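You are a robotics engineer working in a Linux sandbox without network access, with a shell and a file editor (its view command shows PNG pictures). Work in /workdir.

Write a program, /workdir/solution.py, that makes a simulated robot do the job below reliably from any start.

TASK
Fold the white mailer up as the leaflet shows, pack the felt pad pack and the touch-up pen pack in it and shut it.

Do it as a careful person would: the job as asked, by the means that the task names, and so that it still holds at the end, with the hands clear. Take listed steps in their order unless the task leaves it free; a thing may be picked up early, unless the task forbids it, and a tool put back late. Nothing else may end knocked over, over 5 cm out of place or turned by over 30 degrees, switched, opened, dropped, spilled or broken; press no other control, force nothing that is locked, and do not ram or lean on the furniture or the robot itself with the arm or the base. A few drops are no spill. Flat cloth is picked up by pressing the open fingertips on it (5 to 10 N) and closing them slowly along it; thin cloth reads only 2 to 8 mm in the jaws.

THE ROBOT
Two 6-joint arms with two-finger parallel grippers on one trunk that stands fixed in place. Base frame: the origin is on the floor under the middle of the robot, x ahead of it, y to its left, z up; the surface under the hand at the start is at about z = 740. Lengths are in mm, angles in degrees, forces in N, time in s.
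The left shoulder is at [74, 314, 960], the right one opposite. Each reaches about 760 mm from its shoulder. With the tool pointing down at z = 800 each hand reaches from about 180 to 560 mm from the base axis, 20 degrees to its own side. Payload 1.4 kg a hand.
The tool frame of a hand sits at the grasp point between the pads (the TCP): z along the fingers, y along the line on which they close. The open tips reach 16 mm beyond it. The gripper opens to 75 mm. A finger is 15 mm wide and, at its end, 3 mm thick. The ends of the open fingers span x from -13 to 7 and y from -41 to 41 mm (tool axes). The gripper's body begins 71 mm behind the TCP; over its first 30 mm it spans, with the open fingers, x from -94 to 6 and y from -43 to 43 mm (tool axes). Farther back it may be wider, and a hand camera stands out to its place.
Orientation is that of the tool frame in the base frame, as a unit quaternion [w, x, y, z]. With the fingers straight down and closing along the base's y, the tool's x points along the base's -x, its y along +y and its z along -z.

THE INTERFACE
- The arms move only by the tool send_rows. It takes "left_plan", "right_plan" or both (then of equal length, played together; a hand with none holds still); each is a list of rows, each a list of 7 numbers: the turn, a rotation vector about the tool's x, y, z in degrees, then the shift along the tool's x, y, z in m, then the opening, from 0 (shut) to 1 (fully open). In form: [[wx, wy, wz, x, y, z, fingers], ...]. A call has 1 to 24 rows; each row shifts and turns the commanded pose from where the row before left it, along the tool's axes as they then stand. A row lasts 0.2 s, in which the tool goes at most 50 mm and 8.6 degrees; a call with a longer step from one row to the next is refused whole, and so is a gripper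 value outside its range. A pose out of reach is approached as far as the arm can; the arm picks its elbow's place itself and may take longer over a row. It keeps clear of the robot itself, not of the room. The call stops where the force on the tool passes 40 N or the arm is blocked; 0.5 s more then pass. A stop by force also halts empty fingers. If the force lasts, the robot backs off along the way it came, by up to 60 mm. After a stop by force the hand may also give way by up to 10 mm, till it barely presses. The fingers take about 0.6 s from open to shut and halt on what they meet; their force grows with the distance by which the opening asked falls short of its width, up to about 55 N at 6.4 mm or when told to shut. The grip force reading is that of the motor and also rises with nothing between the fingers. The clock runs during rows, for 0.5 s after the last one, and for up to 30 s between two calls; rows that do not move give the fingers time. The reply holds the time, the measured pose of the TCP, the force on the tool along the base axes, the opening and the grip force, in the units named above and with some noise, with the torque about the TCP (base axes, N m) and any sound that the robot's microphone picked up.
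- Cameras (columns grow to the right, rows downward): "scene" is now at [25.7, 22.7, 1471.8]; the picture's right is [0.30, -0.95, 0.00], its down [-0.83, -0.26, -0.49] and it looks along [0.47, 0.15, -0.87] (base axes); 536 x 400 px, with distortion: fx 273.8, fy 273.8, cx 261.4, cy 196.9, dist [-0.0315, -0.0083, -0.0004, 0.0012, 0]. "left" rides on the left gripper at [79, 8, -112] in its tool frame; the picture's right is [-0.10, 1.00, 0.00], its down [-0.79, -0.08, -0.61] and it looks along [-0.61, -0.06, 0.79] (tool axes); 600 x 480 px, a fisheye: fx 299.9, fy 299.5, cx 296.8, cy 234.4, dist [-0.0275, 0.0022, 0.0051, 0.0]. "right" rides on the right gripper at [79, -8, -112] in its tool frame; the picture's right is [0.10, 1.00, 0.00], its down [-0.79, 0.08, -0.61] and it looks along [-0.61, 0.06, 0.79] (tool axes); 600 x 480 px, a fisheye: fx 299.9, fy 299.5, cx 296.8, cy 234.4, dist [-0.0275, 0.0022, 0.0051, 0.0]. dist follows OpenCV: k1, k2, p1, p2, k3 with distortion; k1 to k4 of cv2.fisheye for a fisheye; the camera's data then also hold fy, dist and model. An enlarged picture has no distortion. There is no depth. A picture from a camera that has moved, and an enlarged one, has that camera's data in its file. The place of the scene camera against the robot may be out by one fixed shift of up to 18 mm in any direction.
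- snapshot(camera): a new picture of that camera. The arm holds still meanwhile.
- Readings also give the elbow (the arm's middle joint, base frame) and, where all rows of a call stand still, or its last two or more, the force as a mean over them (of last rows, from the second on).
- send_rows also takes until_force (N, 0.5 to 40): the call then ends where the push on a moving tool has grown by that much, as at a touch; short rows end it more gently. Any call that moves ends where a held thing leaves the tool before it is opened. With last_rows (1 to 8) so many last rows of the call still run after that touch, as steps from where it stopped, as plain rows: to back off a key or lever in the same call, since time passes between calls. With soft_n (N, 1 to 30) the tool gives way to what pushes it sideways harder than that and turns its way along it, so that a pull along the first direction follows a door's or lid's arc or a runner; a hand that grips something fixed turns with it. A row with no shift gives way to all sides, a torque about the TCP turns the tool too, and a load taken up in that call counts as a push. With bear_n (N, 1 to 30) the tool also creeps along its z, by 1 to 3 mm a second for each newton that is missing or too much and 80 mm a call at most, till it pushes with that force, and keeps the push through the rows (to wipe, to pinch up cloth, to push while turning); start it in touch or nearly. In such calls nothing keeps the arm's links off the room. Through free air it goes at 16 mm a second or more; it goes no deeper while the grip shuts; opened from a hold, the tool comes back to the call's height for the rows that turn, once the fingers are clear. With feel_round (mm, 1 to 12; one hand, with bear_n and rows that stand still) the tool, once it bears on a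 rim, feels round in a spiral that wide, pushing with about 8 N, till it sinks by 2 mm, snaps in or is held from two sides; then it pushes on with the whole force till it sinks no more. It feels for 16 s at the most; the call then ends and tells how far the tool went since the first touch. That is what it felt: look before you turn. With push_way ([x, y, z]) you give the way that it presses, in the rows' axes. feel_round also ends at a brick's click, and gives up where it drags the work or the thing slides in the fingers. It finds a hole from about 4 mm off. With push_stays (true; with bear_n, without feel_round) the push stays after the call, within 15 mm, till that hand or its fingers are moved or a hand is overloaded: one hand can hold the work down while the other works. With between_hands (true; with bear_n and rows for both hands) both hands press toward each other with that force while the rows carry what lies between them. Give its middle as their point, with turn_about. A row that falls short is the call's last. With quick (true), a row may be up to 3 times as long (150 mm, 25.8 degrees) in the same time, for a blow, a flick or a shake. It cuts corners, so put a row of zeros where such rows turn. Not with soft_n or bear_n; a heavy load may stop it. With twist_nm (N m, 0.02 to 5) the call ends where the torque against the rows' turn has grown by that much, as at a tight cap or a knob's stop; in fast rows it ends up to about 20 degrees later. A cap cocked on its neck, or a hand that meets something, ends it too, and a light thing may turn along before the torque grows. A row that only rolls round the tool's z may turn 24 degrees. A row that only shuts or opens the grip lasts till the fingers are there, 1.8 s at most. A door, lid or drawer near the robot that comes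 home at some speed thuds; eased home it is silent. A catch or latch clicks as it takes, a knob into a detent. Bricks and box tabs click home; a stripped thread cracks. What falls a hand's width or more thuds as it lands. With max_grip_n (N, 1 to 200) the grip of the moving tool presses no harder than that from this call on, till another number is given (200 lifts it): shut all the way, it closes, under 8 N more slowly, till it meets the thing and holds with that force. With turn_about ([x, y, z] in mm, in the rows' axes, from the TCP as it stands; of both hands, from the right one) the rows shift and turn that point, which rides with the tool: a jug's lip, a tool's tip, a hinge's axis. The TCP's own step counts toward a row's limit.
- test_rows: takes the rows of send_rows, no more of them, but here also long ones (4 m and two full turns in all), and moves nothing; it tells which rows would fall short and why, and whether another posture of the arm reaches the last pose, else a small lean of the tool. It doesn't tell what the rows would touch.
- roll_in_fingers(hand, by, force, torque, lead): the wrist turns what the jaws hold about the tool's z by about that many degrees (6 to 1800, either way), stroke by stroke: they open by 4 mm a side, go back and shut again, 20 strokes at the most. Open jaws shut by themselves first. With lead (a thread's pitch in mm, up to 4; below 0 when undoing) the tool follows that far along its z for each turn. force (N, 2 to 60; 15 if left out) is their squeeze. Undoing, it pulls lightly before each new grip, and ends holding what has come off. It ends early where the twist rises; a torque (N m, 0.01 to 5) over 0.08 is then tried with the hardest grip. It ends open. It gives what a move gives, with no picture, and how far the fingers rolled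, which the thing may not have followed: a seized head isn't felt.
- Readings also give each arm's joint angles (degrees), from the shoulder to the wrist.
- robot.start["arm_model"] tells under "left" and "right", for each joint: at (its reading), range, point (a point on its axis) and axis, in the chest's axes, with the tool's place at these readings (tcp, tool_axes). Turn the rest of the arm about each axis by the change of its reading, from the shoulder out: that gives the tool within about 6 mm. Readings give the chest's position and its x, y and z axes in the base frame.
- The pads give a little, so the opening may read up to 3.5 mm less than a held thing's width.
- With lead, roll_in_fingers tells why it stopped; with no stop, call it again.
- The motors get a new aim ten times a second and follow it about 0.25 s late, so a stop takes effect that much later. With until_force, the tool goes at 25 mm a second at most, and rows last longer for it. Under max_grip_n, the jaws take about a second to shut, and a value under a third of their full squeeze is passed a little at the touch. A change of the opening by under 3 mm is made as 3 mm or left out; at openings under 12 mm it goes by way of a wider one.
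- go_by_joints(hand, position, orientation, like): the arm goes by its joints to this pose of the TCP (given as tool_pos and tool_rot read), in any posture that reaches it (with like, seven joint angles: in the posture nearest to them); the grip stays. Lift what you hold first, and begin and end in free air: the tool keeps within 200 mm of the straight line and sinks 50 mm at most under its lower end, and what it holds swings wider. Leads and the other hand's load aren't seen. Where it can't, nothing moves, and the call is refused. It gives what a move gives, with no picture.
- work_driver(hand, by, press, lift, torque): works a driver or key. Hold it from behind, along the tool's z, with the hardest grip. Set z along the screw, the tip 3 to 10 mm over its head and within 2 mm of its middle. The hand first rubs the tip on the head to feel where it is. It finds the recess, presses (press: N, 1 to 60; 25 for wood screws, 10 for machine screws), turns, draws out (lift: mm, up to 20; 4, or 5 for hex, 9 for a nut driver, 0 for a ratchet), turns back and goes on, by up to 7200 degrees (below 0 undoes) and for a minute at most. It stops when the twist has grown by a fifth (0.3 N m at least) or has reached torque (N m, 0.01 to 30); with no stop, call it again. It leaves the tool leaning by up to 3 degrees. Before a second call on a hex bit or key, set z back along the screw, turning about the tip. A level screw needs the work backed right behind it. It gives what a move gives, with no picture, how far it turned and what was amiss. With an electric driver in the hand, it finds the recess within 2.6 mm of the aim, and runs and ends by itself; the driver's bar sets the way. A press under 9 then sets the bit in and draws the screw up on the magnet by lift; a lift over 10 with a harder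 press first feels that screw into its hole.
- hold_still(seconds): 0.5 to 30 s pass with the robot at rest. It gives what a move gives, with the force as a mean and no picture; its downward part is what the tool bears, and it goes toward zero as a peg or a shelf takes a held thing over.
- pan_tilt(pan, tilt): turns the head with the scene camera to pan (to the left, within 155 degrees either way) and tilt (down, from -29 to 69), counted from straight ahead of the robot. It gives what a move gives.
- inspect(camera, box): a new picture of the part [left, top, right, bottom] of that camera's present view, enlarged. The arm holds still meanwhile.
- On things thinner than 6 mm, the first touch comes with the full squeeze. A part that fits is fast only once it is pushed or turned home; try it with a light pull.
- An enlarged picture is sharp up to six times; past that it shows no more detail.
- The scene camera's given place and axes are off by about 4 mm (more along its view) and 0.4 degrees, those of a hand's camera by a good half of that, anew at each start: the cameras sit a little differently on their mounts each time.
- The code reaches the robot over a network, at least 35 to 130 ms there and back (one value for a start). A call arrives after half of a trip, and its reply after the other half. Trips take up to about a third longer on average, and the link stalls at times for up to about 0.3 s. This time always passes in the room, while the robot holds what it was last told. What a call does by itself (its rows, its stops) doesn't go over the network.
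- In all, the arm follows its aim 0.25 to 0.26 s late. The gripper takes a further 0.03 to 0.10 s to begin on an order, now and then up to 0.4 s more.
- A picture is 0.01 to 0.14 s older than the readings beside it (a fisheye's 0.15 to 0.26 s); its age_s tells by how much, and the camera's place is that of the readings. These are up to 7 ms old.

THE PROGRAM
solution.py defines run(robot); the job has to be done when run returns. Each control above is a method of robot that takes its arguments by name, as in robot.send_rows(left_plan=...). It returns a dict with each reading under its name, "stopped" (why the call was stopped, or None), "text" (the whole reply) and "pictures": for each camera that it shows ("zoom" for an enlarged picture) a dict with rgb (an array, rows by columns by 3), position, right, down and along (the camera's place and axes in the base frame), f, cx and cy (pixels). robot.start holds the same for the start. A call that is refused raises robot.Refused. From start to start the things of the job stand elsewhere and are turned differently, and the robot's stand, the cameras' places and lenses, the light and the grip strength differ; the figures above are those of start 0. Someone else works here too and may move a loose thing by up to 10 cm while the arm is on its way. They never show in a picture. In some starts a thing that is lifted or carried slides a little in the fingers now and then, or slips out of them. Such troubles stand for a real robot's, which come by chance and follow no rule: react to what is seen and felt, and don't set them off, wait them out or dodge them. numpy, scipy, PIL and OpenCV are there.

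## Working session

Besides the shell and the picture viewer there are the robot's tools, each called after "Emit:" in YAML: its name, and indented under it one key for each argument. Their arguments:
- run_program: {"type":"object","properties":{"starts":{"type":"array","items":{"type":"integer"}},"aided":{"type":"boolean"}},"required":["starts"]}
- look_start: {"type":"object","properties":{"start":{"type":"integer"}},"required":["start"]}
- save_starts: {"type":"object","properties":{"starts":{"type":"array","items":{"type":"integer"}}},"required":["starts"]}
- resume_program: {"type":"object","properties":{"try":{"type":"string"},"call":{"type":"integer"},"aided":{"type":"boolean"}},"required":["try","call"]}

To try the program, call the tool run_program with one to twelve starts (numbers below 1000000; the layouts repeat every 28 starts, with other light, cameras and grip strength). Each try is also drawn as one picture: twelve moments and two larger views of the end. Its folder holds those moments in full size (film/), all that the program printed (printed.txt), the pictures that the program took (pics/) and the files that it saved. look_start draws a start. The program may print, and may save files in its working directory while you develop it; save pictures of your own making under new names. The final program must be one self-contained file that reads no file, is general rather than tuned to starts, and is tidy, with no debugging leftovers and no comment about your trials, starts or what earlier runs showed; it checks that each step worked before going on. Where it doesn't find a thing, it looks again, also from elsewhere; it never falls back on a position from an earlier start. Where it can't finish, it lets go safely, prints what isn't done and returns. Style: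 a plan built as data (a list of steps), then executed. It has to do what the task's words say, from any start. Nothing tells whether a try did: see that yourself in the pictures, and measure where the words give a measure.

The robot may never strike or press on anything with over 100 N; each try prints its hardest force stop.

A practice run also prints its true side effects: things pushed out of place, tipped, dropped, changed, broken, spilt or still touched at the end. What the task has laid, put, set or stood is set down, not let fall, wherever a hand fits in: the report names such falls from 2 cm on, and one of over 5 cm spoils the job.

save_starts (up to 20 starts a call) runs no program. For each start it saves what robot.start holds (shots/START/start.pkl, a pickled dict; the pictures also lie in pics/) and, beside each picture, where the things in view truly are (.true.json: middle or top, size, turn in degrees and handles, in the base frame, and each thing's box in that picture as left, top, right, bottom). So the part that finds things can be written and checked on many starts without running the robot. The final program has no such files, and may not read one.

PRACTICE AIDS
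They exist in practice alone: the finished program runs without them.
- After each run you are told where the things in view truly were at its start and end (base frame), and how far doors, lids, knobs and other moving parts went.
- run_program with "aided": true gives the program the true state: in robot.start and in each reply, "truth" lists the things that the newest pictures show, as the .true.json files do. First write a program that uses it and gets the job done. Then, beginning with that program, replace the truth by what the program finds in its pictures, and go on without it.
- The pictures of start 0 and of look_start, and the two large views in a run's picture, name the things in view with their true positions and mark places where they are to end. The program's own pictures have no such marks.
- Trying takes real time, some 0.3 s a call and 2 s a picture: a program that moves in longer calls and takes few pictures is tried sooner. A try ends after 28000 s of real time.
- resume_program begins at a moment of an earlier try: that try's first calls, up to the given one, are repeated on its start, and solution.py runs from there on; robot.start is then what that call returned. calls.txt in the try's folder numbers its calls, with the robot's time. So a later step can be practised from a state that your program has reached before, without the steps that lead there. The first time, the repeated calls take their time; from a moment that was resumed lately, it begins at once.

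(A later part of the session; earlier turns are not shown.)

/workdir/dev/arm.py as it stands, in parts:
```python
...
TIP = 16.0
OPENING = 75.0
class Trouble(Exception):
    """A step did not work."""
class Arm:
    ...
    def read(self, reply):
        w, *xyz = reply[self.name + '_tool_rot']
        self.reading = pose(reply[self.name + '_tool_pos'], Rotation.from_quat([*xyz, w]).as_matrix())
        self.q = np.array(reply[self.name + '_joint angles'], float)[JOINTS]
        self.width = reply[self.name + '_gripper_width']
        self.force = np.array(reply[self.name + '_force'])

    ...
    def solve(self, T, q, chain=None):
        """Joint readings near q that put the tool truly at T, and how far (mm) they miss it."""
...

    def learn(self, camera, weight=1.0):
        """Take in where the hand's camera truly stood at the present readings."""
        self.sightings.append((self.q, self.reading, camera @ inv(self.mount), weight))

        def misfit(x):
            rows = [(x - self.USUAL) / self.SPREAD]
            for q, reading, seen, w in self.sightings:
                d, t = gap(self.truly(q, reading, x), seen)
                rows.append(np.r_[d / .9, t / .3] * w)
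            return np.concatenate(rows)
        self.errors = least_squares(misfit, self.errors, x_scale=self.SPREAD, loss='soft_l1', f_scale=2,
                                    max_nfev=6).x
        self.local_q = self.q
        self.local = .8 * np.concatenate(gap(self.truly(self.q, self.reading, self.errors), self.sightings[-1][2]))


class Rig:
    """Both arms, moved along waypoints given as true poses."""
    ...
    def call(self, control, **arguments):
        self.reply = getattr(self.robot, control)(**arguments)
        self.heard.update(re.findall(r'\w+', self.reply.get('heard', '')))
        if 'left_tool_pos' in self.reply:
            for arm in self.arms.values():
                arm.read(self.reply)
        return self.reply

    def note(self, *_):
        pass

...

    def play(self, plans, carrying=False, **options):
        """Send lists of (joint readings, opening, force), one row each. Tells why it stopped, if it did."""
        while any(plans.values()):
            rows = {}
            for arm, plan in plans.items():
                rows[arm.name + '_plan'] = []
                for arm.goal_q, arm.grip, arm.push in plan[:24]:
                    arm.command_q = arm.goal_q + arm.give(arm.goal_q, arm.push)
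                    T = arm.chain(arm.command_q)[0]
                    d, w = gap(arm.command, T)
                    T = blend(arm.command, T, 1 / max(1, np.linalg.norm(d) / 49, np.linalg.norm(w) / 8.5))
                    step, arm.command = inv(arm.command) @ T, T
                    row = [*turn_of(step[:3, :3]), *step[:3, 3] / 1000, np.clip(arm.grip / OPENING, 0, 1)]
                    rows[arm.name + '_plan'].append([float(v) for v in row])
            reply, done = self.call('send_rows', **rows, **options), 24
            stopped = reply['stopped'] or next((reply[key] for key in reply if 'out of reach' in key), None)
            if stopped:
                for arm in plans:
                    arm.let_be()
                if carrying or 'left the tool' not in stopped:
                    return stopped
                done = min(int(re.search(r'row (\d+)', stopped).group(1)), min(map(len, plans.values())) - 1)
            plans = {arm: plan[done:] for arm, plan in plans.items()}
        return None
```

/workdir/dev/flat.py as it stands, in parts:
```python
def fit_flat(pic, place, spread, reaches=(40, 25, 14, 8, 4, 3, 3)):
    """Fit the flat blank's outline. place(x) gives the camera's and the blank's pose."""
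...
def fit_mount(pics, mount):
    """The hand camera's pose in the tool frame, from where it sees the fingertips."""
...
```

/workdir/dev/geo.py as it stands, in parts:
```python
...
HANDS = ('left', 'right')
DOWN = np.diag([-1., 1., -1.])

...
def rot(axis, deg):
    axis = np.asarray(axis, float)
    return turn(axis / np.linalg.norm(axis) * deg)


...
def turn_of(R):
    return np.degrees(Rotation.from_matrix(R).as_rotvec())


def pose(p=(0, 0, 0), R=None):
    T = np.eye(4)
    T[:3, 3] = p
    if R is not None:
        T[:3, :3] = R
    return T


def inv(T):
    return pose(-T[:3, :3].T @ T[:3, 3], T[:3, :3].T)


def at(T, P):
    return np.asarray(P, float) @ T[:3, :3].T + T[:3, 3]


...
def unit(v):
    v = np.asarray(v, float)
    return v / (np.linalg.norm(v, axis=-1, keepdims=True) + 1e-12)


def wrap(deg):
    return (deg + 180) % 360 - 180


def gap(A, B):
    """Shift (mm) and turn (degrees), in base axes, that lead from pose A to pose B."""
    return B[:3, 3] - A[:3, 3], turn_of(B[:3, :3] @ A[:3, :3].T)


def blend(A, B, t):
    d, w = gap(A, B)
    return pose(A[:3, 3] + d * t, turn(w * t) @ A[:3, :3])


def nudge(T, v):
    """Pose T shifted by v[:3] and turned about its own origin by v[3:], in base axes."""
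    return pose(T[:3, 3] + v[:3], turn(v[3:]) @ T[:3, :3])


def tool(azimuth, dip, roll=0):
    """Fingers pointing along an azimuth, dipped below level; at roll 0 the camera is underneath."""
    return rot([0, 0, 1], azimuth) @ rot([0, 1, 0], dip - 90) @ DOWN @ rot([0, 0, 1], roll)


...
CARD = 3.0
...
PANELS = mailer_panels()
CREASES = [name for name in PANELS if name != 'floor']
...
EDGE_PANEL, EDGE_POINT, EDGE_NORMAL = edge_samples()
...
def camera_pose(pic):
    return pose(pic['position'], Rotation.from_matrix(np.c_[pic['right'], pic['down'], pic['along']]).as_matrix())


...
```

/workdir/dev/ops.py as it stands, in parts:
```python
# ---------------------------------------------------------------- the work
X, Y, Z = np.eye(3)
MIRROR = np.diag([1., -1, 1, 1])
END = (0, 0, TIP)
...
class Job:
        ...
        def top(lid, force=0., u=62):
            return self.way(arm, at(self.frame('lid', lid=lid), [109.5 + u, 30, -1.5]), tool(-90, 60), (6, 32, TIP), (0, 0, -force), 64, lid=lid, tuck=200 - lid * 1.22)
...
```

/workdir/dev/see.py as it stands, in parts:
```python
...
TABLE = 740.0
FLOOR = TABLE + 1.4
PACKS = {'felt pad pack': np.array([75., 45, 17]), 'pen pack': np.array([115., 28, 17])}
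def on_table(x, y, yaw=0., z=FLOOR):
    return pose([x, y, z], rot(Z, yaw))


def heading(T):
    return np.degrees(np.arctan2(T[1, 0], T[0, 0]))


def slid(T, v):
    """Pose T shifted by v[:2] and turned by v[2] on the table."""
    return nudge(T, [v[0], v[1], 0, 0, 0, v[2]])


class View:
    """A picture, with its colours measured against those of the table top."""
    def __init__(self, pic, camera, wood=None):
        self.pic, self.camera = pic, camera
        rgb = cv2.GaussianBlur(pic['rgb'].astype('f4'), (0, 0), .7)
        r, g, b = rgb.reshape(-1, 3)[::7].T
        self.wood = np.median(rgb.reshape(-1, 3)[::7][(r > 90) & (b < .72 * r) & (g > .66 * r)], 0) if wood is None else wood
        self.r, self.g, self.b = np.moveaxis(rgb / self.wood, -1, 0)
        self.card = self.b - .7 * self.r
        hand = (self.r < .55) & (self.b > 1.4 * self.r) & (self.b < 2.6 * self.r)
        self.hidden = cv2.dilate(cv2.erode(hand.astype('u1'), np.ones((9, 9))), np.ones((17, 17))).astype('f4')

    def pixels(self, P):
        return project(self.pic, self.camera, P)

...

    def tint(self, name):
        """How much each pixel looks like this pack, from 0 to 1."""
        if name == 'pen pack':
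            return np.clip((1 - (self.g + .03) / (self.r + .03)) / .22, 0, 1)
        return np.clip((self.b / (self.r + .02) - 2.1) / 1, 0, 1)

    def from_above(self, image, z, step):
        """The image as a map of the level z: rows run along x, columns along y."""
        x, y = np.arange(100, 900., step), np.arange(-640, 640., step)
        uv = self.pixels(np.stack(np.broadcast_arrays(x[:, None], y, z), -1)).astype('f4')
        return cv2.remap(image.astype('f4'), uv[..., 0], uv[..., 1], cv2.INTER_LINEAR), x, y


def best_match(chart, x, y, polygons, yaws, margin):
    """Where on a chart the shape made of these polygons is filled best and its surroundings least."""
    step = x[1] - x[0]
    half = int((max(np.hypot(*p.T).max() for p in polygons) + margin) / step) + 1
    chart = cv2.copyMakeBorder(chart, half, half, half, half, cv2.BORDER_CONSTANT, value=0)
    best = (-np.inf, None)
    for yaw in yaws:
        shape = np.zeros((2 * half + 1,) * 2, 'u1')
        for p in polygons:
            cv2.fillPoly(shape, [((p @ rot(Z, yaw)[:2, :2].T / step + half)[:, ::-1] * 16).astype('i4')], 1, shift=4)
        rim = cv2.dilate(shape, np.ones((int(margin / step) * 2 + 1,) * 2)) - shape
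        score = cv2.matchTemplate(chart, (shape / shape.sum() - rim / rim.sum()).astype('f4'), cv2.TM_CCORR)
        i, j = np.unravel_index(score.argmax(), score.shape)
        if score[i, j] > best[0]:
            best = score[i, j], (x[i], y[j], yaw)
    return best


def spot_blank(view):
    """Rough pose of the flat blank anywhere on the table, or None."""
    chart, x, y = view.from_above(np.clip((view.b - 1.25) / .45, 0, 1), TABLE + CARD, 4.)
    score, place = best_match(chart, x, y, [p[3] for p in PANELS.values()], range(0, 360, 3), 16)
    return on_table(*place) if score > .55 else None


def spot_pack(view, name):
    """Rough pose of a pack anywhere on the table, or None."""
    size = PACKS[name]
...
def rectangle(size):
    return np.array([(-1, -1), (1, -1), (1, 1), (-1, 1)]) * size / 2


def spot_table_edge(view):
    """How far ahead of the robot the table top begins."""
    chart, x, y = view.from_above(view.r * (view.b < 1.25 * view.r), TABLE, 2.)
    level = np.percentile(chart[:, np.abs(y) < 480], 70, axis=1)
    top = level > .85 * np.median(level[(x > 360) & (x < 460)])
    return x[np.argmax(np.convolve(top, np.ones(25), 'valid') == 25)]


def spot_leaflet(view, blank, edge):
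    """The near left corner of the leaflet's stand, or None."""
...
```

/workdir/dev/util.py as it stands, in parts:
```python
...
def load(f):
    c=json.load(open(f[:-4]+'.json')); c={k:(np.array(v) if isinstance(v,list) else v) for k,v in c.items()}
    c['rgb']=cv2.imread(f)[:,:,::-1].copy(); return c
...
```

View /tmp/m.png

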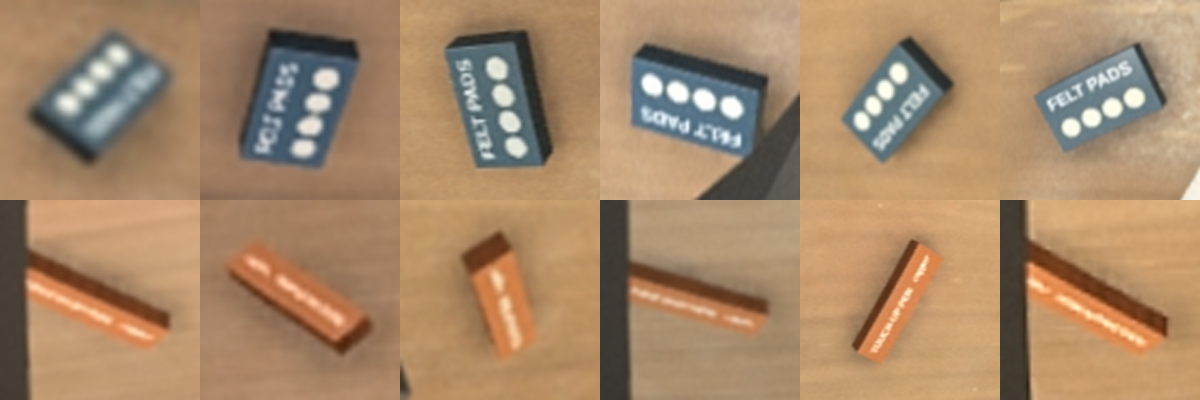

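```bash
cd /workdir/dev; cp see.py ../old/see_ctx6.py; python - <<'E'
s=open('see.py').read()
a=s.index("    def tint(self"); b=s.index("def spot_table_edge")
s=s[:a]+'''    def tint(self, name):
        """How much each pixel looks like this pack, from 0 to 1."""
        green = (self.g + .03) / (self.r + .03)
        if name == 'pen pack':
            return np.clip((.98 - green) / .2, 0, 1)
        return np.clip((green - 1.04) / .24, 0, 1) * np.clip((1.15 - self.r) / .25, 0, 1)

    def from_above(self, image, z, step, x=(100, 900), y=(-640, 640)):
        """The image as a map of the level z: rows run along x, columns along y."""
        x, y = np.arange(*x, step), np.arange(*y, step)
        uv = self.pixels(np.stack(np.broadcast_arrays(x[:, None], y, z), -1)).astype('f4')
        return cv2.remap(image.astype('f4'), uv[..., 0], uv[..., 1], cv2.INTER_LINEAR), x, y


def best_match(chart, x, y, shape, yaws, margin):
    """Where on a chart the polygons shape(yaw) are filled best, with the least of anything around them."""
    step, best = x[1] - x[0], (-np.inf, None)
    half = int((max(np.hypot(*p.T).max() for yaw in yaws for p in shape(yaw)) + margin) / step) + 1
    chart = cv2.copyMakeBorder(chart, half, half, half, half, cv2.BORDER_CONSTANT, value=0)
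    for yaw in yaws:
        body = np.zeros((2 * half + 1,) * 2, 'f4')
        for p in shape(yaw):
            cv2.fillPoly(body, [((p / step + half)[:, ::-1] * 16).astype('i4')], 1, shift=4)
        rim = cv2.dilate(body, np.ones((int(margin / step) * 2 + 1,) * 2)) - body
        score = (cv2.matchTemplate(chart, body / body.sum(), cv2.TM_CCORR)
                 - cv2.matchTemplate(np.abs(chart), rim / rim.sum(), cv2.TM_CCORR))
        i, j = np.unravel_index(score.argmax(), score.shape)
        if score[i, j] > best[0]:
            best = score[i, j], (x[i], y[j], yaw)
    return best


def spot_blank(view):
    """Rough pose of the flat blank anywhere on the table, or None."""
    def outline(yaw):
        return [panel[3] @ rot(Z, yaw)[:2, :2].T for panel in PANELS.values()]
    score, place = best_match(*view.from_above(view.white, TABLE + CARD, 4.), outline, range(0, 360, 3), 16)
    return on_table(*place) if score > .55 else None


def spot_pack(view, name):
    """Pose of a pack that lies anywhere on the table, or None."""
    size, tint = PACKS[name], view.tint(name)
    corners, middle = np.array(list(itertools.product((-.5, .5), repeat=3))) * size, TABLE + size[2] / 2

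    def silhouette(yaw, slant=np.zeros(2)):
        P = corners @ rot(Z, yaw).T
        return [cv2.convexHull((P[:, :2] + P[:, 2:] * slant).astype('f4'))[:, 0]]

    def filled(step, *window):
        chart, x, y = view.from_above(tint, middle, step, *window)
        chart = cv2.morphologyEx(chart, cv2.MORPH_CLOSE, np.ones((int(8 / step) * 2 + 1,) * 2))
        return chart - .6 * (1 - chart) * view.from_above(view.white, middle, step, *window)[0], x, y
    score, (x, y, yaw) = best_match(*filled(3.), silhouette, range(0, 180, 6), 15)
    slant = ([x, y] - view.camera[:2, 3]) / (view.camera[2, 3] - middle)
    score, place = best_match(*filled(.7, (x - 90, x + 90), (y - 90, y + 90)), lambda a: silhouette(a, slant),
                              yaw + np.arange(-12, 12.1, 1.5), 9)
    return on_table(*place, middle) if score > .55 else None


'''+s[b:]
s=s.replace("        self.card = self.b - .7 * self.r\n","        self.card = self.b - .7 * self.r\n        self.white = np.clip((self.b - 1.25) / .45, 0, 1)\n")
open('see.py','w').write(s)
g=open('geo.py').read()
g=g.replace("DOWN = np.diag","X, Y, Z = np.eye(3)\nDOWN = np.diag"); open('geo.py','w').write(g)
E
cat > t.py <<'E'
import pickle,json,time,numpy as np,cv2
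exec(open('geo.py').read()); exec(open('see.py').read())
J=lambda s,c:json.load(open(f'../shots/{s}/pics/000_{c}.true.json'))['things']
np.set_printoptions(precision=0,suppress=True)
for s in range(14):
    pics=pickle.load(open(f'../shots/{s}/start.pkl','rb'))['pictures']; t0=time.time()
    v,l,r=[View(pics[c],camera_pose(pics[c])) for c in('scene','left','right')]; th={t['name']:t for c in('left','right','scene') for t in J(s,c)}
    def err(T,n,p=360,o=0): return None if T is None else np.r_[T[:2,3]-th[n]['centre'][:2],(heading(T)-th[n]['yaw']-o+p/2)%p-p/2]
    B=spot_blank(v); F,P='felt pad pack','touch-up pen pack'
    print(s,*[np.r_[th[n]['centre'][:2],th[n]['yaw']+90*(n[0]=='w')] for n in('white mailer',F,P)],'|',err(B,'white mailer',360,90),err(spot_pack(v,F),F,180),err(spot_pack(v,'pen pack'),P,180),'|',err(spot_pack(r,F),F,180),err(spot_pack(l,'pen pack'),P,180),round(time.time()-t0,1))
print(pickle.load(open('../shots/6/start.pkl','rb'))['arm_model']['left']['range'])
E
python t.py
```

```text
0 [427. 117.  20.] [ 539. -166.  150.] [549. 361.  42.] | [ 9. -5.  1.] [12. -6.  0.] [ 6. -3.  0.] | None [19. 24.  6.] 1.0
1 [542.  71. 232.] [ 510. -299.  133.] [498. 348. 124.] | [-6. 21. -1.] [-1. 21.  2.] [-5. 20. -1.] | None [-26. -27.  -4.] 0.9
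2 [473. 109. 243.] [ 327. -202.  114.] [ 601.  351. -141.] | [-9.  7.  0.] [-8.  7.  0.] [-7. 12.  2.] | [1. 2. 1.] [-7. 12.  2.] 0.9
3 [491. -15.   0.] [ 324. -464.  105.] [ 476.  286. -143.] | [ 5. -9.  0.] [ 6. -7. -2.] [ 2. -7. -1.] | [-14.   1.  -4.] [-28.  -5.   4.] 0.9
4 [335.  17. 114.] [ 380. -391.    9.] [485. 346. 169.] | [-7. -9.  0.] [-12.  -9.   2.] None | [-3. -6.  6.] [-13.  16.   2.] 0.9
5 [447.  50. 112.] [ 486. -395.  175.] [675. 276.  46.] | [ 1. 18. -1.] [-0. 13. -1.] [ 5. 18.  0.] | [-8.  6. -1.] None 0.9
6 [450. -18.   7.] [ 523. -311.  -80.] [541. 303. -81.] | [ -2. -10.  -1.] None [ -3. -15.   0.] | [ -51. -330.   77.] None 1.0
7 [498.  96. 213.] [ 422. -271. -177.] [ 623.  360. -136.] | [2. 0. 0.] [ 6. -2.  0.] [ 4. -4.  1.] | [11. -5.  0.] None 1.0
8 [368. -78.  20.] [ 332. -386.  -94.] [351. 264. 157.] | [ 8. -6.  1.] [ 7. -9. -0.] [10. -2.  0.] | [ -9. -11.  -2.] [-21.  -7.   4.] 0.9
9 [406.  30. 124.] [ 514. -190.  -66.] [343. 349.  40.] | [  6. -18.  -1.] [-110. -393.   62.] [  7. -16.  -1.] | None [-3. -4.  5.] 1.0
10 [428. 120. 248.] [ 365. -318.  -48.] [378. 398. 151.] | [-8.  4. -2.] [-8.  5. -2.] [-7.  5. -1.] | [-8.  5.  0.] [-16.  -2.   2.] 0.9
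11 [454.  28.  26.] [ 450. -252. -102.] [579. 401.  61.] | [-14.  -4.   1.] [-10.  -6.   2.] [-17.  -3.   0.] | [ 3. 13.  0.] [-36. -20.   0.] 0.9
12 [414.  41. -20.] [ 382. -352. -107.] [535. 360. 144.] | [-6.  3. -1.] [-6. -3.  0.] [-7.  3.  3.] | [18. 27. -1.] [-36.   5.   3.] 0.9
13 [454.  77.  11.] [ 354. -207.  121.] [ 402.  353. -169.] | [ 10. -13.   1.] [ 12. -10.   0.] [  9. -12.   1.] | [-7. 14. -2.] [15. -3.  2.] 0.9
[[-148.0, 173.0], [-88.0, 118.0], [0.0, 0.0], [2.0, 175.0], [-88.0, 88.0], [2.0, 178.0], [-118.0, 118.0]]
```

```bash
cd /workdir/dev; python - <<'E'
s=open('see.py').read()
a=s.index("    def tint(self"); b=s.index("    def from_above")
s=s[:a]+'''    def tint(self, name):
        """How much each pixel looks like this pack, from 0 to 1: its top and sides, and its colour alone."""
        green = (self.g + .03) / (self.r + .03)
        if name == 'pen pack':
            return (np.clip((.98 - green) / .2, 0, 1),) * 2
        grey = np.median((self.b / (self.r + .01))[self.b > 1.3 * self.r + .02])
        body = np.clip((green - 1.04) / .24, 0, 1) * np.clip((1.15 - self.r) / .25, 0, 1)
        return body, body * np.clip(cv2.GaussianBlur(self.b - grey * self.r, (0, 0), 2) / .08, 0, 1)

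'''+s[b:]
s=s.replace("size, tint = PACKS[name], view.tint(name)","size, (body, colour) = PACKS[name], view.tint(name)")
s=s.replace("def filled(step, *window)","def filled(tint, step, *window)").replace("filled(3.), silhouette, range(0, 180, 6), 15)\n","filled(colour, 3.), silhouette, range(0, 180, 6), 15)\n    if score < .4:\n        return None\n").replace("filled(.7,","filled(body, .7,")
open('see.py','w').write(s)
E
sed -i 's/    if score < .4:/    print(round(score,2),end=" ")\n    if score < .4:/' see.py; python t.py | sed 's/\[[^|]*|//' ; sed -i '/print(round(score/d' see.py
```

```text
0.8 0.71 0.53 0.69 0  [ 9. -5.  1.] [12. -6.  0.] [ 6. -3.  0.] | None [19. 24.  6.] 1.1
0.77 0.64 0.58 0.69 1  [-6. 21. -1.] [-0. 21.  2.] [-5. 20. -1.] | None [-26. -27.  -4.] 1.1
0.88 0.74 0.93 0.68 2  [-9.  7.  0.] [-8.  7.  0.] [-7. 12.  2.] | [1. 2. 1.] [-7. 12.  2.] 1.1
0.86 0.65 0.91 0.87 3  [ 5. -9.  0.] [ 6. -7. -2.] [ 2. -7. -1.] | [-14.   1.  -4.] [-28.  -5.   4.] 1.0
0.78 0.27 0.89 0.87 4  [-7. -9.  0.] [-12.  -9.  -2.] None | [-3. -6.  6.] [-13.  16.   2.] 1.0
0.89 0.77 0.91 0.36 5  [ 1. 18. -1.] [-0. 13. -1.] [ 5. 18.  0.] | [-8.  6. -1.] None 1.0
0.58 0.66 0.45 0.49 6  [ -2. -10.  -1.] None [ -3. -15.   0.] | [ -47. -330.   86.] None 1.0
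0.88 0.68 0.91 0.12 7  [2. 0. 0.] [ 6. -2.  0.] [ 4. -4.  1.] | [11. -5.  0.] None 0.9
0.86 0.63 0.91 0.79 8  [ 8. -6.  1.] [ 6. -9. -2.] [10. -2.  0.] | [ -9. -11.  -2.] [-21.  -7.   4.] 1.0
0.59 0.64 0.57 0.75 9  [  6. -18.  -1.] [-109. -393.   62.] [  7. -16.  -1.] | None [-3. -4.  5.] 1.0
0.83 0.67 0.93 0.82 10  [-8.  4. -2.] [-8.  5.  0.] [-7.  5. -1.] | [-8.  5.  0.] [-16.  -2.   2.] 1.0
0.82 0.74 0.9 0.7 11  [-14.  -4.   1.] [-10.  -6.   0.] [-17.  -3.   0.] | [ 2. 12. -3.] [-36. -20.   0.] 1.0
0.85 0.65 0.91 0.63 12  [-6.  3. -1.] [-6. -3.  0.] [-7.  3.  3.] | [18. 27. -1.] [-36.   5.   3.] 1.0
0.75 0.72 0.91 0.73 13  [ 10. -13.   1.] [ 12. -10.   0.] [  9. -12.   1.] | [-7. 14. -2.] [15. -3.  2.] 0.9
[[-148.0, 173.0], [-88.0, 118.0], [0.0, 0.0], [2.0, 175.0], [-88.0, 88.0], [2.0, 178.0], [-118.0, 118.0]]
```

```bash
cd /workdir/dev; python - <<'E'
s=open('see.py').read()
s=s.replace("x=(100, 900), y=(-640, 640)","x=(130, 870), y=(-560, 560)")
s=s.replace("    if score < .4:","    if score < .5:")
s+='''

class Eyes:
    """The head camera, held still over the table."""

    def __init__(self, rig):
        self.rig, self.levelling = rig, np.eye(4)
        rig.call('pan_tilt', pan=0, tilt=60)
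        self.whole = self.wide()

    def view(self, pic, wood=None):
        return View(pic, self.levelling @ camera_pose(pic), wood)

    def wide(self):
        return self.view(self.rig.call('snapshot', camera='scene')['pictures']['scene'])

    def zoom(self, points, margin=9):
        """An enlarged picture that holds these points."""
        uv, size = self.whole.pixels(points), np.array(self.whole.r.shape[::-1])
        half = size * max(1 / 12, *((np.ptp(uv, axis=0) / 2 + margin) / size))
        middle = np.clip((uv.min(0) + uv.max(0)) / 2, half, size - half)
        box = [int(v) for v in (*(middle - half), *(middle + half))]
        return self.view(self.rig.call('inspect', camera='scene', box=box)['pictures']['zoom'], self.whole.wood)

    def blank(self, level=False):
        """Pose of the flat blank, or None. It lies level, so it can also show how the camera is tilted."""
        self.whole = self.wide()
        rough = spot_blank(self.whole)
        if rough is None:
            return None
        view = self.zoom(at(rough, EDGE_POINT))
        place = (lambda x: nudge(rough, x)) if level else (lambda x: slid(rough, x))
        _, T, count, share = fit_flat(view.pic, lambda x: (view.camera, place(x)),
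                                      np.array([9, 9, 12, .5, .5, 3] if level else [9, 9, 3.]), (12, 8, 4, 3, 3))
        if count < 120 or share < .7:
            return None
        flat = on_table(*T[:2, 3], heading(T))
        self.levelling = flat @ inv(T) @ self.levelling
        return flat
'''
open('see.py','w').write(s)

a=open('arm.py').read()
a=a.replace('''    def learn(self''','''    def posture(self, T):
        """Joint readings that put the tool at T, and their margin in degrees to the joints' stops."""
        q, miss = self.solve(T, np.array([10. * self.side, 40, 100, 0, 80, 0]))
        if miss > 1:
            q, miss = self.solve(T, np.r_[q[:5], -.8 * q[5]])
        return q, (np.abs(self.range - q[:, None]) - np.array([0, 0, 15, 0, 0, 0])[:, None]).min() if miss < 1 else -1

    def learn(self''')
a=a.replace('''    def play(self''','''    def travel(self, goals, **options):
        """Go through free air by the joints, which never runs into their stops. goals: a pose for each arm."""
        ends = {arm: arm.posture(T) for arm, T in goals.items()}
        if any(margin < 0 for _, margin in ends.values()):
            raise Trouble('a pose is out of reach')
        n = max(1, *(int(np.abs((q - arm.goal_q) / [3, 3, 3.5, 5, 5, 6]).max()) + 1 for arm, (q, _) in ends.items()))
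        self.note({}, 0, n)
        return self.play({arm: [(arm.goal_q + (q - arm.goal_q) * t / n, arm.grip, np.zeros(3)) for t in range(1, n + 1)]
                          for arm, (q, _) in ends.items()}, **options)

    def settle(self):
        """Wait till the arms are at rest."""
        for _ in range(4):
            before = {arm: arm.q for arm in self.arms.values()}
            if all(np.abs(arm.goal_q - q).max() < 1.5 for arm, q in before.items()):
                return
            self.call('hold_still', seconds=.6)
            if all(np.abs(arm.q - q).max() < .15 for arm, q in before.items()):
                return

    def snapshot(self, arm):
        self.settle()
        return self.call('snapshot', camera=arm.name)['pictures'][arm.name]

    def play(self''')
open('arm.py','w').write(a)
E
cat > prep.py <<'E'


# ---------------------------------------------------------------- the work
MIRROR = np.diag([1., -1, 1, 1])
END = (0, 0, TIP)
SIGHTS = [(-70, 130, 130, 50, 80, 0), (-20, 110, 90, 85, 55, 0), (-30, 100, 80, 80, 50, 70),
          (-70, 110, 80, 20, 55, 0), (-50, 110, 80, 50, 55, -60)]
HAND = np.array([(x, y, z) for y in (-1, 1) for x, y, z in
                 ((0, 41 * y, 16), (-30, 62 * y, -56), (-94, 50 * y, -60), (105, 22 * y, -112), (-44, 30 * y, -195))])


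def lowest(R, opening):
    """The corner of the fingertips that is lowest in this orientation."""
    corners = np.array([[x, y, TIP] for x in (-6, 6) for y in (-opening / 2, opening / 2)])
    height = corners @ R[2]
    return corners[height < height.min() + .01].mean(0)


def tips_at(point, R, spot=END):
    return pose(point - R @ spot, R)


def raised(T, height):
    return pose([0, 0, height]) @ T


def between(poses, step=12., spin=5.):
    """These poses, with others put in between at short steps."""
    steps = poses[:1]
    for A, B in zip(poses, poses[1:]):
        d, w = gap(A, B)
        n = int(max(np.linalg.norm(d) / step, np.linalg.norm(w) / spin)) + 1
        steps += [blend(A, B, k / n) for k in range(1, n + 1)]
    return steps


class Bench:
    """Finding the things, and bringing them to where both hands can work on them."""

    def __init__(self, robot):
        self.rig = Rig(robot)
        self.left, self.right = self.rig.left, self.rig.right
        self.eyes = self.box = self.place = self.leaflet = self.edge = None
        self.folds, self.packs = dict.fromkeys(CREASES, 0.), {}

    def other(self, arm):
        return self.left if arm is self.right else self.right

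    def move(self, paths, **options):
        stopped = self.rig.move(paths, **options)
        if stopped:
            raise Trouble(stopped)

    def go(self, arm, *waypoints, **options):
        self.move({arm: list(waypoints)}, **options)

    def travel(self, goals, **options):
        stopped = self.rig.travel(goals, **options)
        if stopped:
            raise Trouble(stopped)

    def clear_view(self, *arms, aside=420):
        self.travel({arm: pose([250, arm.side * aside, 950], DOWN) for arm in arms or (self.left, self.right)})

    def find_blank(self, level=False):
        for aside in (None, 420, 520):
            if aside:
                self.clear_view(aside=aside)
            self.box = self.eyes.blank(level)
            if self.box is not None:
                return
        raise Trouble('the flat mailer is not to be seen')

    def survey(self):
        self.clear_view()
        self.eyes = Eyes(self.rig)
        self.find_blank(level=True)
        view = self.eyes.wide()
        self.edge = spot_table_edge(view)
        self.leaflet = spot_leaflet(view, self.box, self.edge)
        if self.leaflet is None:
            self.leaflet = np.array([2000., -2000])
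        self.place = on_table(np.median([self.edge + 128, 440, self.leaflet[0] - 100]), max(20, self.leaflet[1] + 195))

    def sight(self, arm, wide=False):
        """Learn from the flat blank in the hand's camera where the hand truly is."""
        pic = self.rig.snapshot(arm)
        if not arm.sightings:
            arm.mount = fit_mount([pic], arm.mount)
        for tilt in [(0, 0, 0), *np.r_[np.eye(3), -np.eye(3)] * 5][:7 if wide else 1]:
            guess = nudge(arm.now, [0, 0, 0, *tilt])
            camera, _, count, share = fit_flat(pic, lambda x: (nudge(guess, x) @ arm.mount, self.box),
                                               np.array([8, 8, 8, 4, 4, 4.]), (40, 25, 14, 8, 4, 3, 3)[0 if wide else 3:])
            if share > .75 and count > 60:
                arm.learn(camera)
                return True
        return False

    def calibrate(self):
        """Show each hand's camera the blank from five postures."""
        kept = {arm: (list(arm.sightings), arm.errors) for arm in (self.left, self.right)}
        blank = self.box
        middle = np.clip(blank[:3, 3], [390, -40, 0], [450, 90, FLOOR])
        self.move({arm: [OPENING] for arm in kept})
        for x, y, z, azimuth, dip, roll in SIGHTS:
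            self.travel({arm: pose(middle + [x, arm.side * y, z], tool(-arm.side * azimuth, dip, -arm.side * roll))
                         for arm in kept})
            self.move({arm: [None] for arm in kept}, rest=1)
            for arm in kept:
                self.sight(arm, wide=len(arm.sightings) < 4)
        self.clear_view()
        self.find_blank()
        shift = np.abs(at(self.box, EDGE_POINT) - at(blank, EDGE_POINT)).max()
        if shift > 2 or any(len(arm.sightings) < len(old) + 4 for arm, (old, _) in kept.items()):
            for arm in kept:
                (arm.sightings, arm.errors), arm.local = kept[arm], np.zeros(6)
            raise Trouble('the hand cameras did not see the mailer lying still')

    def off_leaflet(self, points):
        """The least distance of these points from the leaflet, which leans back from its foot."""
        x, y, z = np.asarray(points).reshape(-1, 3).T
        ahead, beside = self.leaflet[0] + .5 * (z - TABLE) - x, y - self.leaflet[1]
        return np.where((ahead > 0) & (beside > 0), np.hypot(ahead, beside), np.maximum(ahead, beside)).min()

    def find_pack(self, name, arm):
        pack = spot_pack(self.eyes.wide(), name)
        for aside in (420, 520, 320):
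            if pack is None:
                self.clear_view(aside=aside)
                pack = spot_pack(self.eyes.wide(), name)
            for each in (arm, self.other(arm)):
                if pack is None:
                    pack = self.pack_in_hand_view(each, name)
        if pack is None:
            raise Trouble(f'the {name} is not to be seen')
        self.packs[name] = pack
        return pack

    def pack_in_hand_view(self, arm, name):
        pic = self.rig.snapshot(arm)
        return spot_pack(View(pic, arm.now @ arm.mount), name)

    def grasps(self, pack, dips):
        """Poses that take a pack by its long sides, with the fingers leaning only along it."""
        return [tips_at([*pack[:2, 3], TABLE + 6], tool(heading(pack) + half, dip)) for dip in dips for half in (0, 180)]

    def ease(self, arm, *poses):
        """The least margin, to the joints' stops and to the leaflet, in these poses and above them."""
        return min(min(arm.posture(raised(T, z))[1], self.off_leaflet(at(T, HAND))) for T in poses for z in (0, 70))

    def pull_in(self, arm, pack):
        """Draw a pack that lies too far off toward the shoulder, with the fingertips on its top."""
        away = unit((pack[:3, 3] - arm.points[0]) * [1, 1, 0])
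        R = tool(np.degrees(np.arctan2(away[1], away[0])), 46)
        T = tips_at([*pack[:2, 3], TABLE + 17], R, lowest(R, 0))
        self.travel({arm: nudge(T, [*away[:2] * -40, 70, 0, 0, 0])})
        self.go(arm, (raised(T, 25), 16))
        near = pose(-away * 90) @ T
        self.go(arm, T, [0, 0, -5], (near, list(-2 * away - 5 * Z)), [0, 0, 0], raised(near, 70), speed=8)

    def take(self, arm, name, choose):
        """Grip a pack. choose(pack) gives the grasp for a pack's pose, or None if there is none."""
        pack, width = self.find_pack(name, arm), PACKS[name][1]
        for _ in range(6):
            grasp = choose(pack)
            if grasp is None:
                self.pull_in(arm, pack)
                self.clear_view(arm)
                pack = self.find_pack(name, arm)
                continue
            self.travel({arm: raised(grasp, 70)})
            self.go(arm, OPENING, rest=1)
            before, pack = pack, self.pack_in_hand_view(arm, name)
            if pack is None:
                self.clear_view(arm)
                pack = self.find_pack(name, arm)
            elif np.linalg.norm(gap(before, pack)[0]) < 15 and abs(wrap(2 * (heading(pack) - heading(before)))) < 16:
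                break
        else:
            raise Trouble(f'the {name} cannot be reached')
        self.log('seen %s' % (pack[:2, 3] - before[:2, 3]))
        pack = on_table(*pack[:2, 3], heading(before) + wrap(2 * (heading(pack) - heading(before))) / 2, pack[2, 3])
        grasp = pack @ inv(before) @ grasp
        self.go(arm, (raised(grasp, 30), min(OPENING, width + 26)), grasp, speed=8, rest=1)
        self.go(arm, 0, rest=5, max_grip_n=10)
        self.log('gripped')
        if abs(arm.width - width) > 6:
            self.release(arm, OPENING)
            raise Trouble(f'the fingers missed the {name}')
        return inv(grasp) @ pack

    def carry(self, arm, name, *poses, speed=14):
        self.go(arm, *poses, speed=speed, spin=5, rest=1, carrying=True)
        if arm.width < PACKS[name][1] - 6:
            raise Trouble(f'the {name} slipped out of the fingers')

    def release(self, arm, opening, height=70):
        self.go(arm, [0, 0, 0], opening, rest=2, max_grip_n=200)
        self.go(arm, raised(arm.goal, height), speed=10)

    def in_the_way(self, pack, name):
        """Whether a pack lies where the hands or the mailer need room."""
        corners = at(pack, np.c_[rectangle(PACKS[name][:2]), np.zeros(4)])
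        return np.abs(corners[:, 1] - self.place[1, 3]).min() < 350

    def park(self, name, arm):
        """Set a pack aside, turned so that it is easy to take again."""
        reach = np.abs(at(self.box, EDGE_POINT)[:, 1] * arm.side).max()
        y = np.clip(max(arm.side * self.place[1, 3] + 400, (at(self.box, EDGE_POINT)[:, 1] * arm.side).max() + 60), 0, 485)
        spots = [on_table(self.place[0, 3] - 20, arm.side * y, arm.side * yaw, TABLE + 8.5) for yaw in (0, -25, 25, -50, 50)]
        plan = {}

        def choose(pack):
            options = [(min(self.ease(arm, grasp), self.ease(arm, there), 25) - 2 * k, grasp, there)
                       for grasp in self.grasps(pack, (90, 75, 60))
                       if self.ease(arm, grasp) > 8
                       for k, spot in enumerate(spots)
                       for there in (spot @ pose(R=rot(Z, half)) @ inv(pack) @ grasp for half in (0, 180))]
            _, grasp, plan['there'] = max(options, key=lambda option: option[0], default=(0, None, None))
            return grasp
        self.take(arm, name, choose)
        here, there = arm.goal, plan['there']
        spin = (arm.posture(there)[0] - arm.goal_q) @ [1, 0, 0, 0, 0, -1]
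        spin += wrap(turn_of(there[:3, :3] @ here[:3, :3].T)[2] - spin)
        steps = [pose(blend(here, there, t)[:3, 3] + 14 * Z, rot(Z, spin * t) @ here[:3, :3]) for t in np.linspace(0, 1, 9)]
        self.carry(arm, name, *steps)
        self.carry(arm, name, (there, [0, 0, -2]), speed=4)
        self.log('down')
        self.release(arm, min(OPENING, PACKS[name][1] + 20))
        self.clear_view(arm)
        if self.in_the_way(self.find_pack(name, arm), name):
            raise Trouble(f'the {name} is still in the way')

    def room(self, blank):
        """How far the blank in this pose is from the leaflet and the packs."""
        outline = at(blank, EDGE_POINT[::3])
        return min(self.off_leaflet(outline), *(
            (np.abs(at(inv(pack), outline)[:, :2]) - PACKS[name][:2] / 2).max(1).min() for name, pack in self.packs.items()))

    def route(self):
        """Poses through which the blank can slide to its place: straight, or turning where there is room."""
        start, goal, hub = self.box, self.place, pose([-38, 0, 0])
        ends = at(start, 38 * X)[:2], at(goal, 38 * X)[:2]
        spots = sorted(itertools.product(np.arange(max(self.edge + 120, 370), 470, 20), range(-60, 200, 20)),
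                       key=lambda spot: sum(np.hypot(*(spot - end)) ** 2 for end in ends))
        enough, best = min(25, self.room(start) - 2, self.room(goal) - 2), (-np.inf, None)
        for stops in [[]] + [[on_table(*spot, yaw) for yaw in (heading(start), 0)] for spot in spots]:
            route = [T @ hub for T in between([start @ inv(hub), *stops, goal @ inv(hub)])]
            best = max(best, (min(map(self.room, route)), route), key=lambda option: option[0])
            if best[0] > enough:
                break
        return best[1]

    def stroke(self, route):
        """Both hands' poses along as much of the route as they can follow."""
        for n in range(len(route), 1, -1):
            swing = wrap(heading(route[n - 1]) - heading(route[0]))
            paths = {}
            for arm in (self.left, self.right):
                R = tool(-40 * arm.side, 50)
                point = 10 * X + rot(Z, -heading(route[0]) - swing / 2) @ (95 * arm.side * Y) + 1.5 * Z
                paths[arm] = [tips_at(at(T, point), R, lowest(R, 0)) for T in route[:n]]
            if abs(swing) < 76 and all(arm.posture(T)[1] > 4 for arm, path in paths.items()
                                       for T in (raised(path[0], 50), path[0], path[n // 2], path[-1])):
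                return paths
        raise Trouble('the mailer lies out of reach')

    def in_place(self):
        d, w = gap(self.box, self.place)
        return np.linalg.norm(d) < 9 and abs(w[2]) < 2.5

    def slide_blank(self):
        """Slide and turn the flat blank to its place with a fingertip of each hand, stroke by stroke."""
        for _ in range(10):
            self.find_blank()
            if self.in_place():
                return
            paths, blank = self.stroke(self.route()), self.box
            self.travel({arm: raised(path[0], 50) for arm, path in paths.items()})
            self.move({arm: [0] for arm in paths})
            if not any([self.sight(arm) for arm in paths]):
                self.find_blank()
                if np.abs(at(self.box, EDGE_POINT) - at(blank, EDGE_POINT)).max() > 8:
                    continue
                self.travel({arm: raised(path[0], 50) for arm, path in paths.items()})
            self.move({arm: [path[0], [0, 0, -6]] for arm, path in paths.items()}, speed=8, rest=1)
            self.move({arm: [(B, list(1.5 * unit(gap(A, B)[0]) - 6 * Z)) for A, B in zip(path, path[1:])]
                       for arm, path in paths.items()}, speed=12, rest=2)
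            self.log('stroke %s' % np.r_[at(self.box, [0, 0, 0])[:2], heading(self.box), len(paths[self.left])])
            self.move({arm: [[0, 0, 0], raised(path[-1], 60)] for arm, path in paths.items()}, speed=12)
        raise Trouble('the mailer does not follow the fingers')
E
```

```text
(no output)
```

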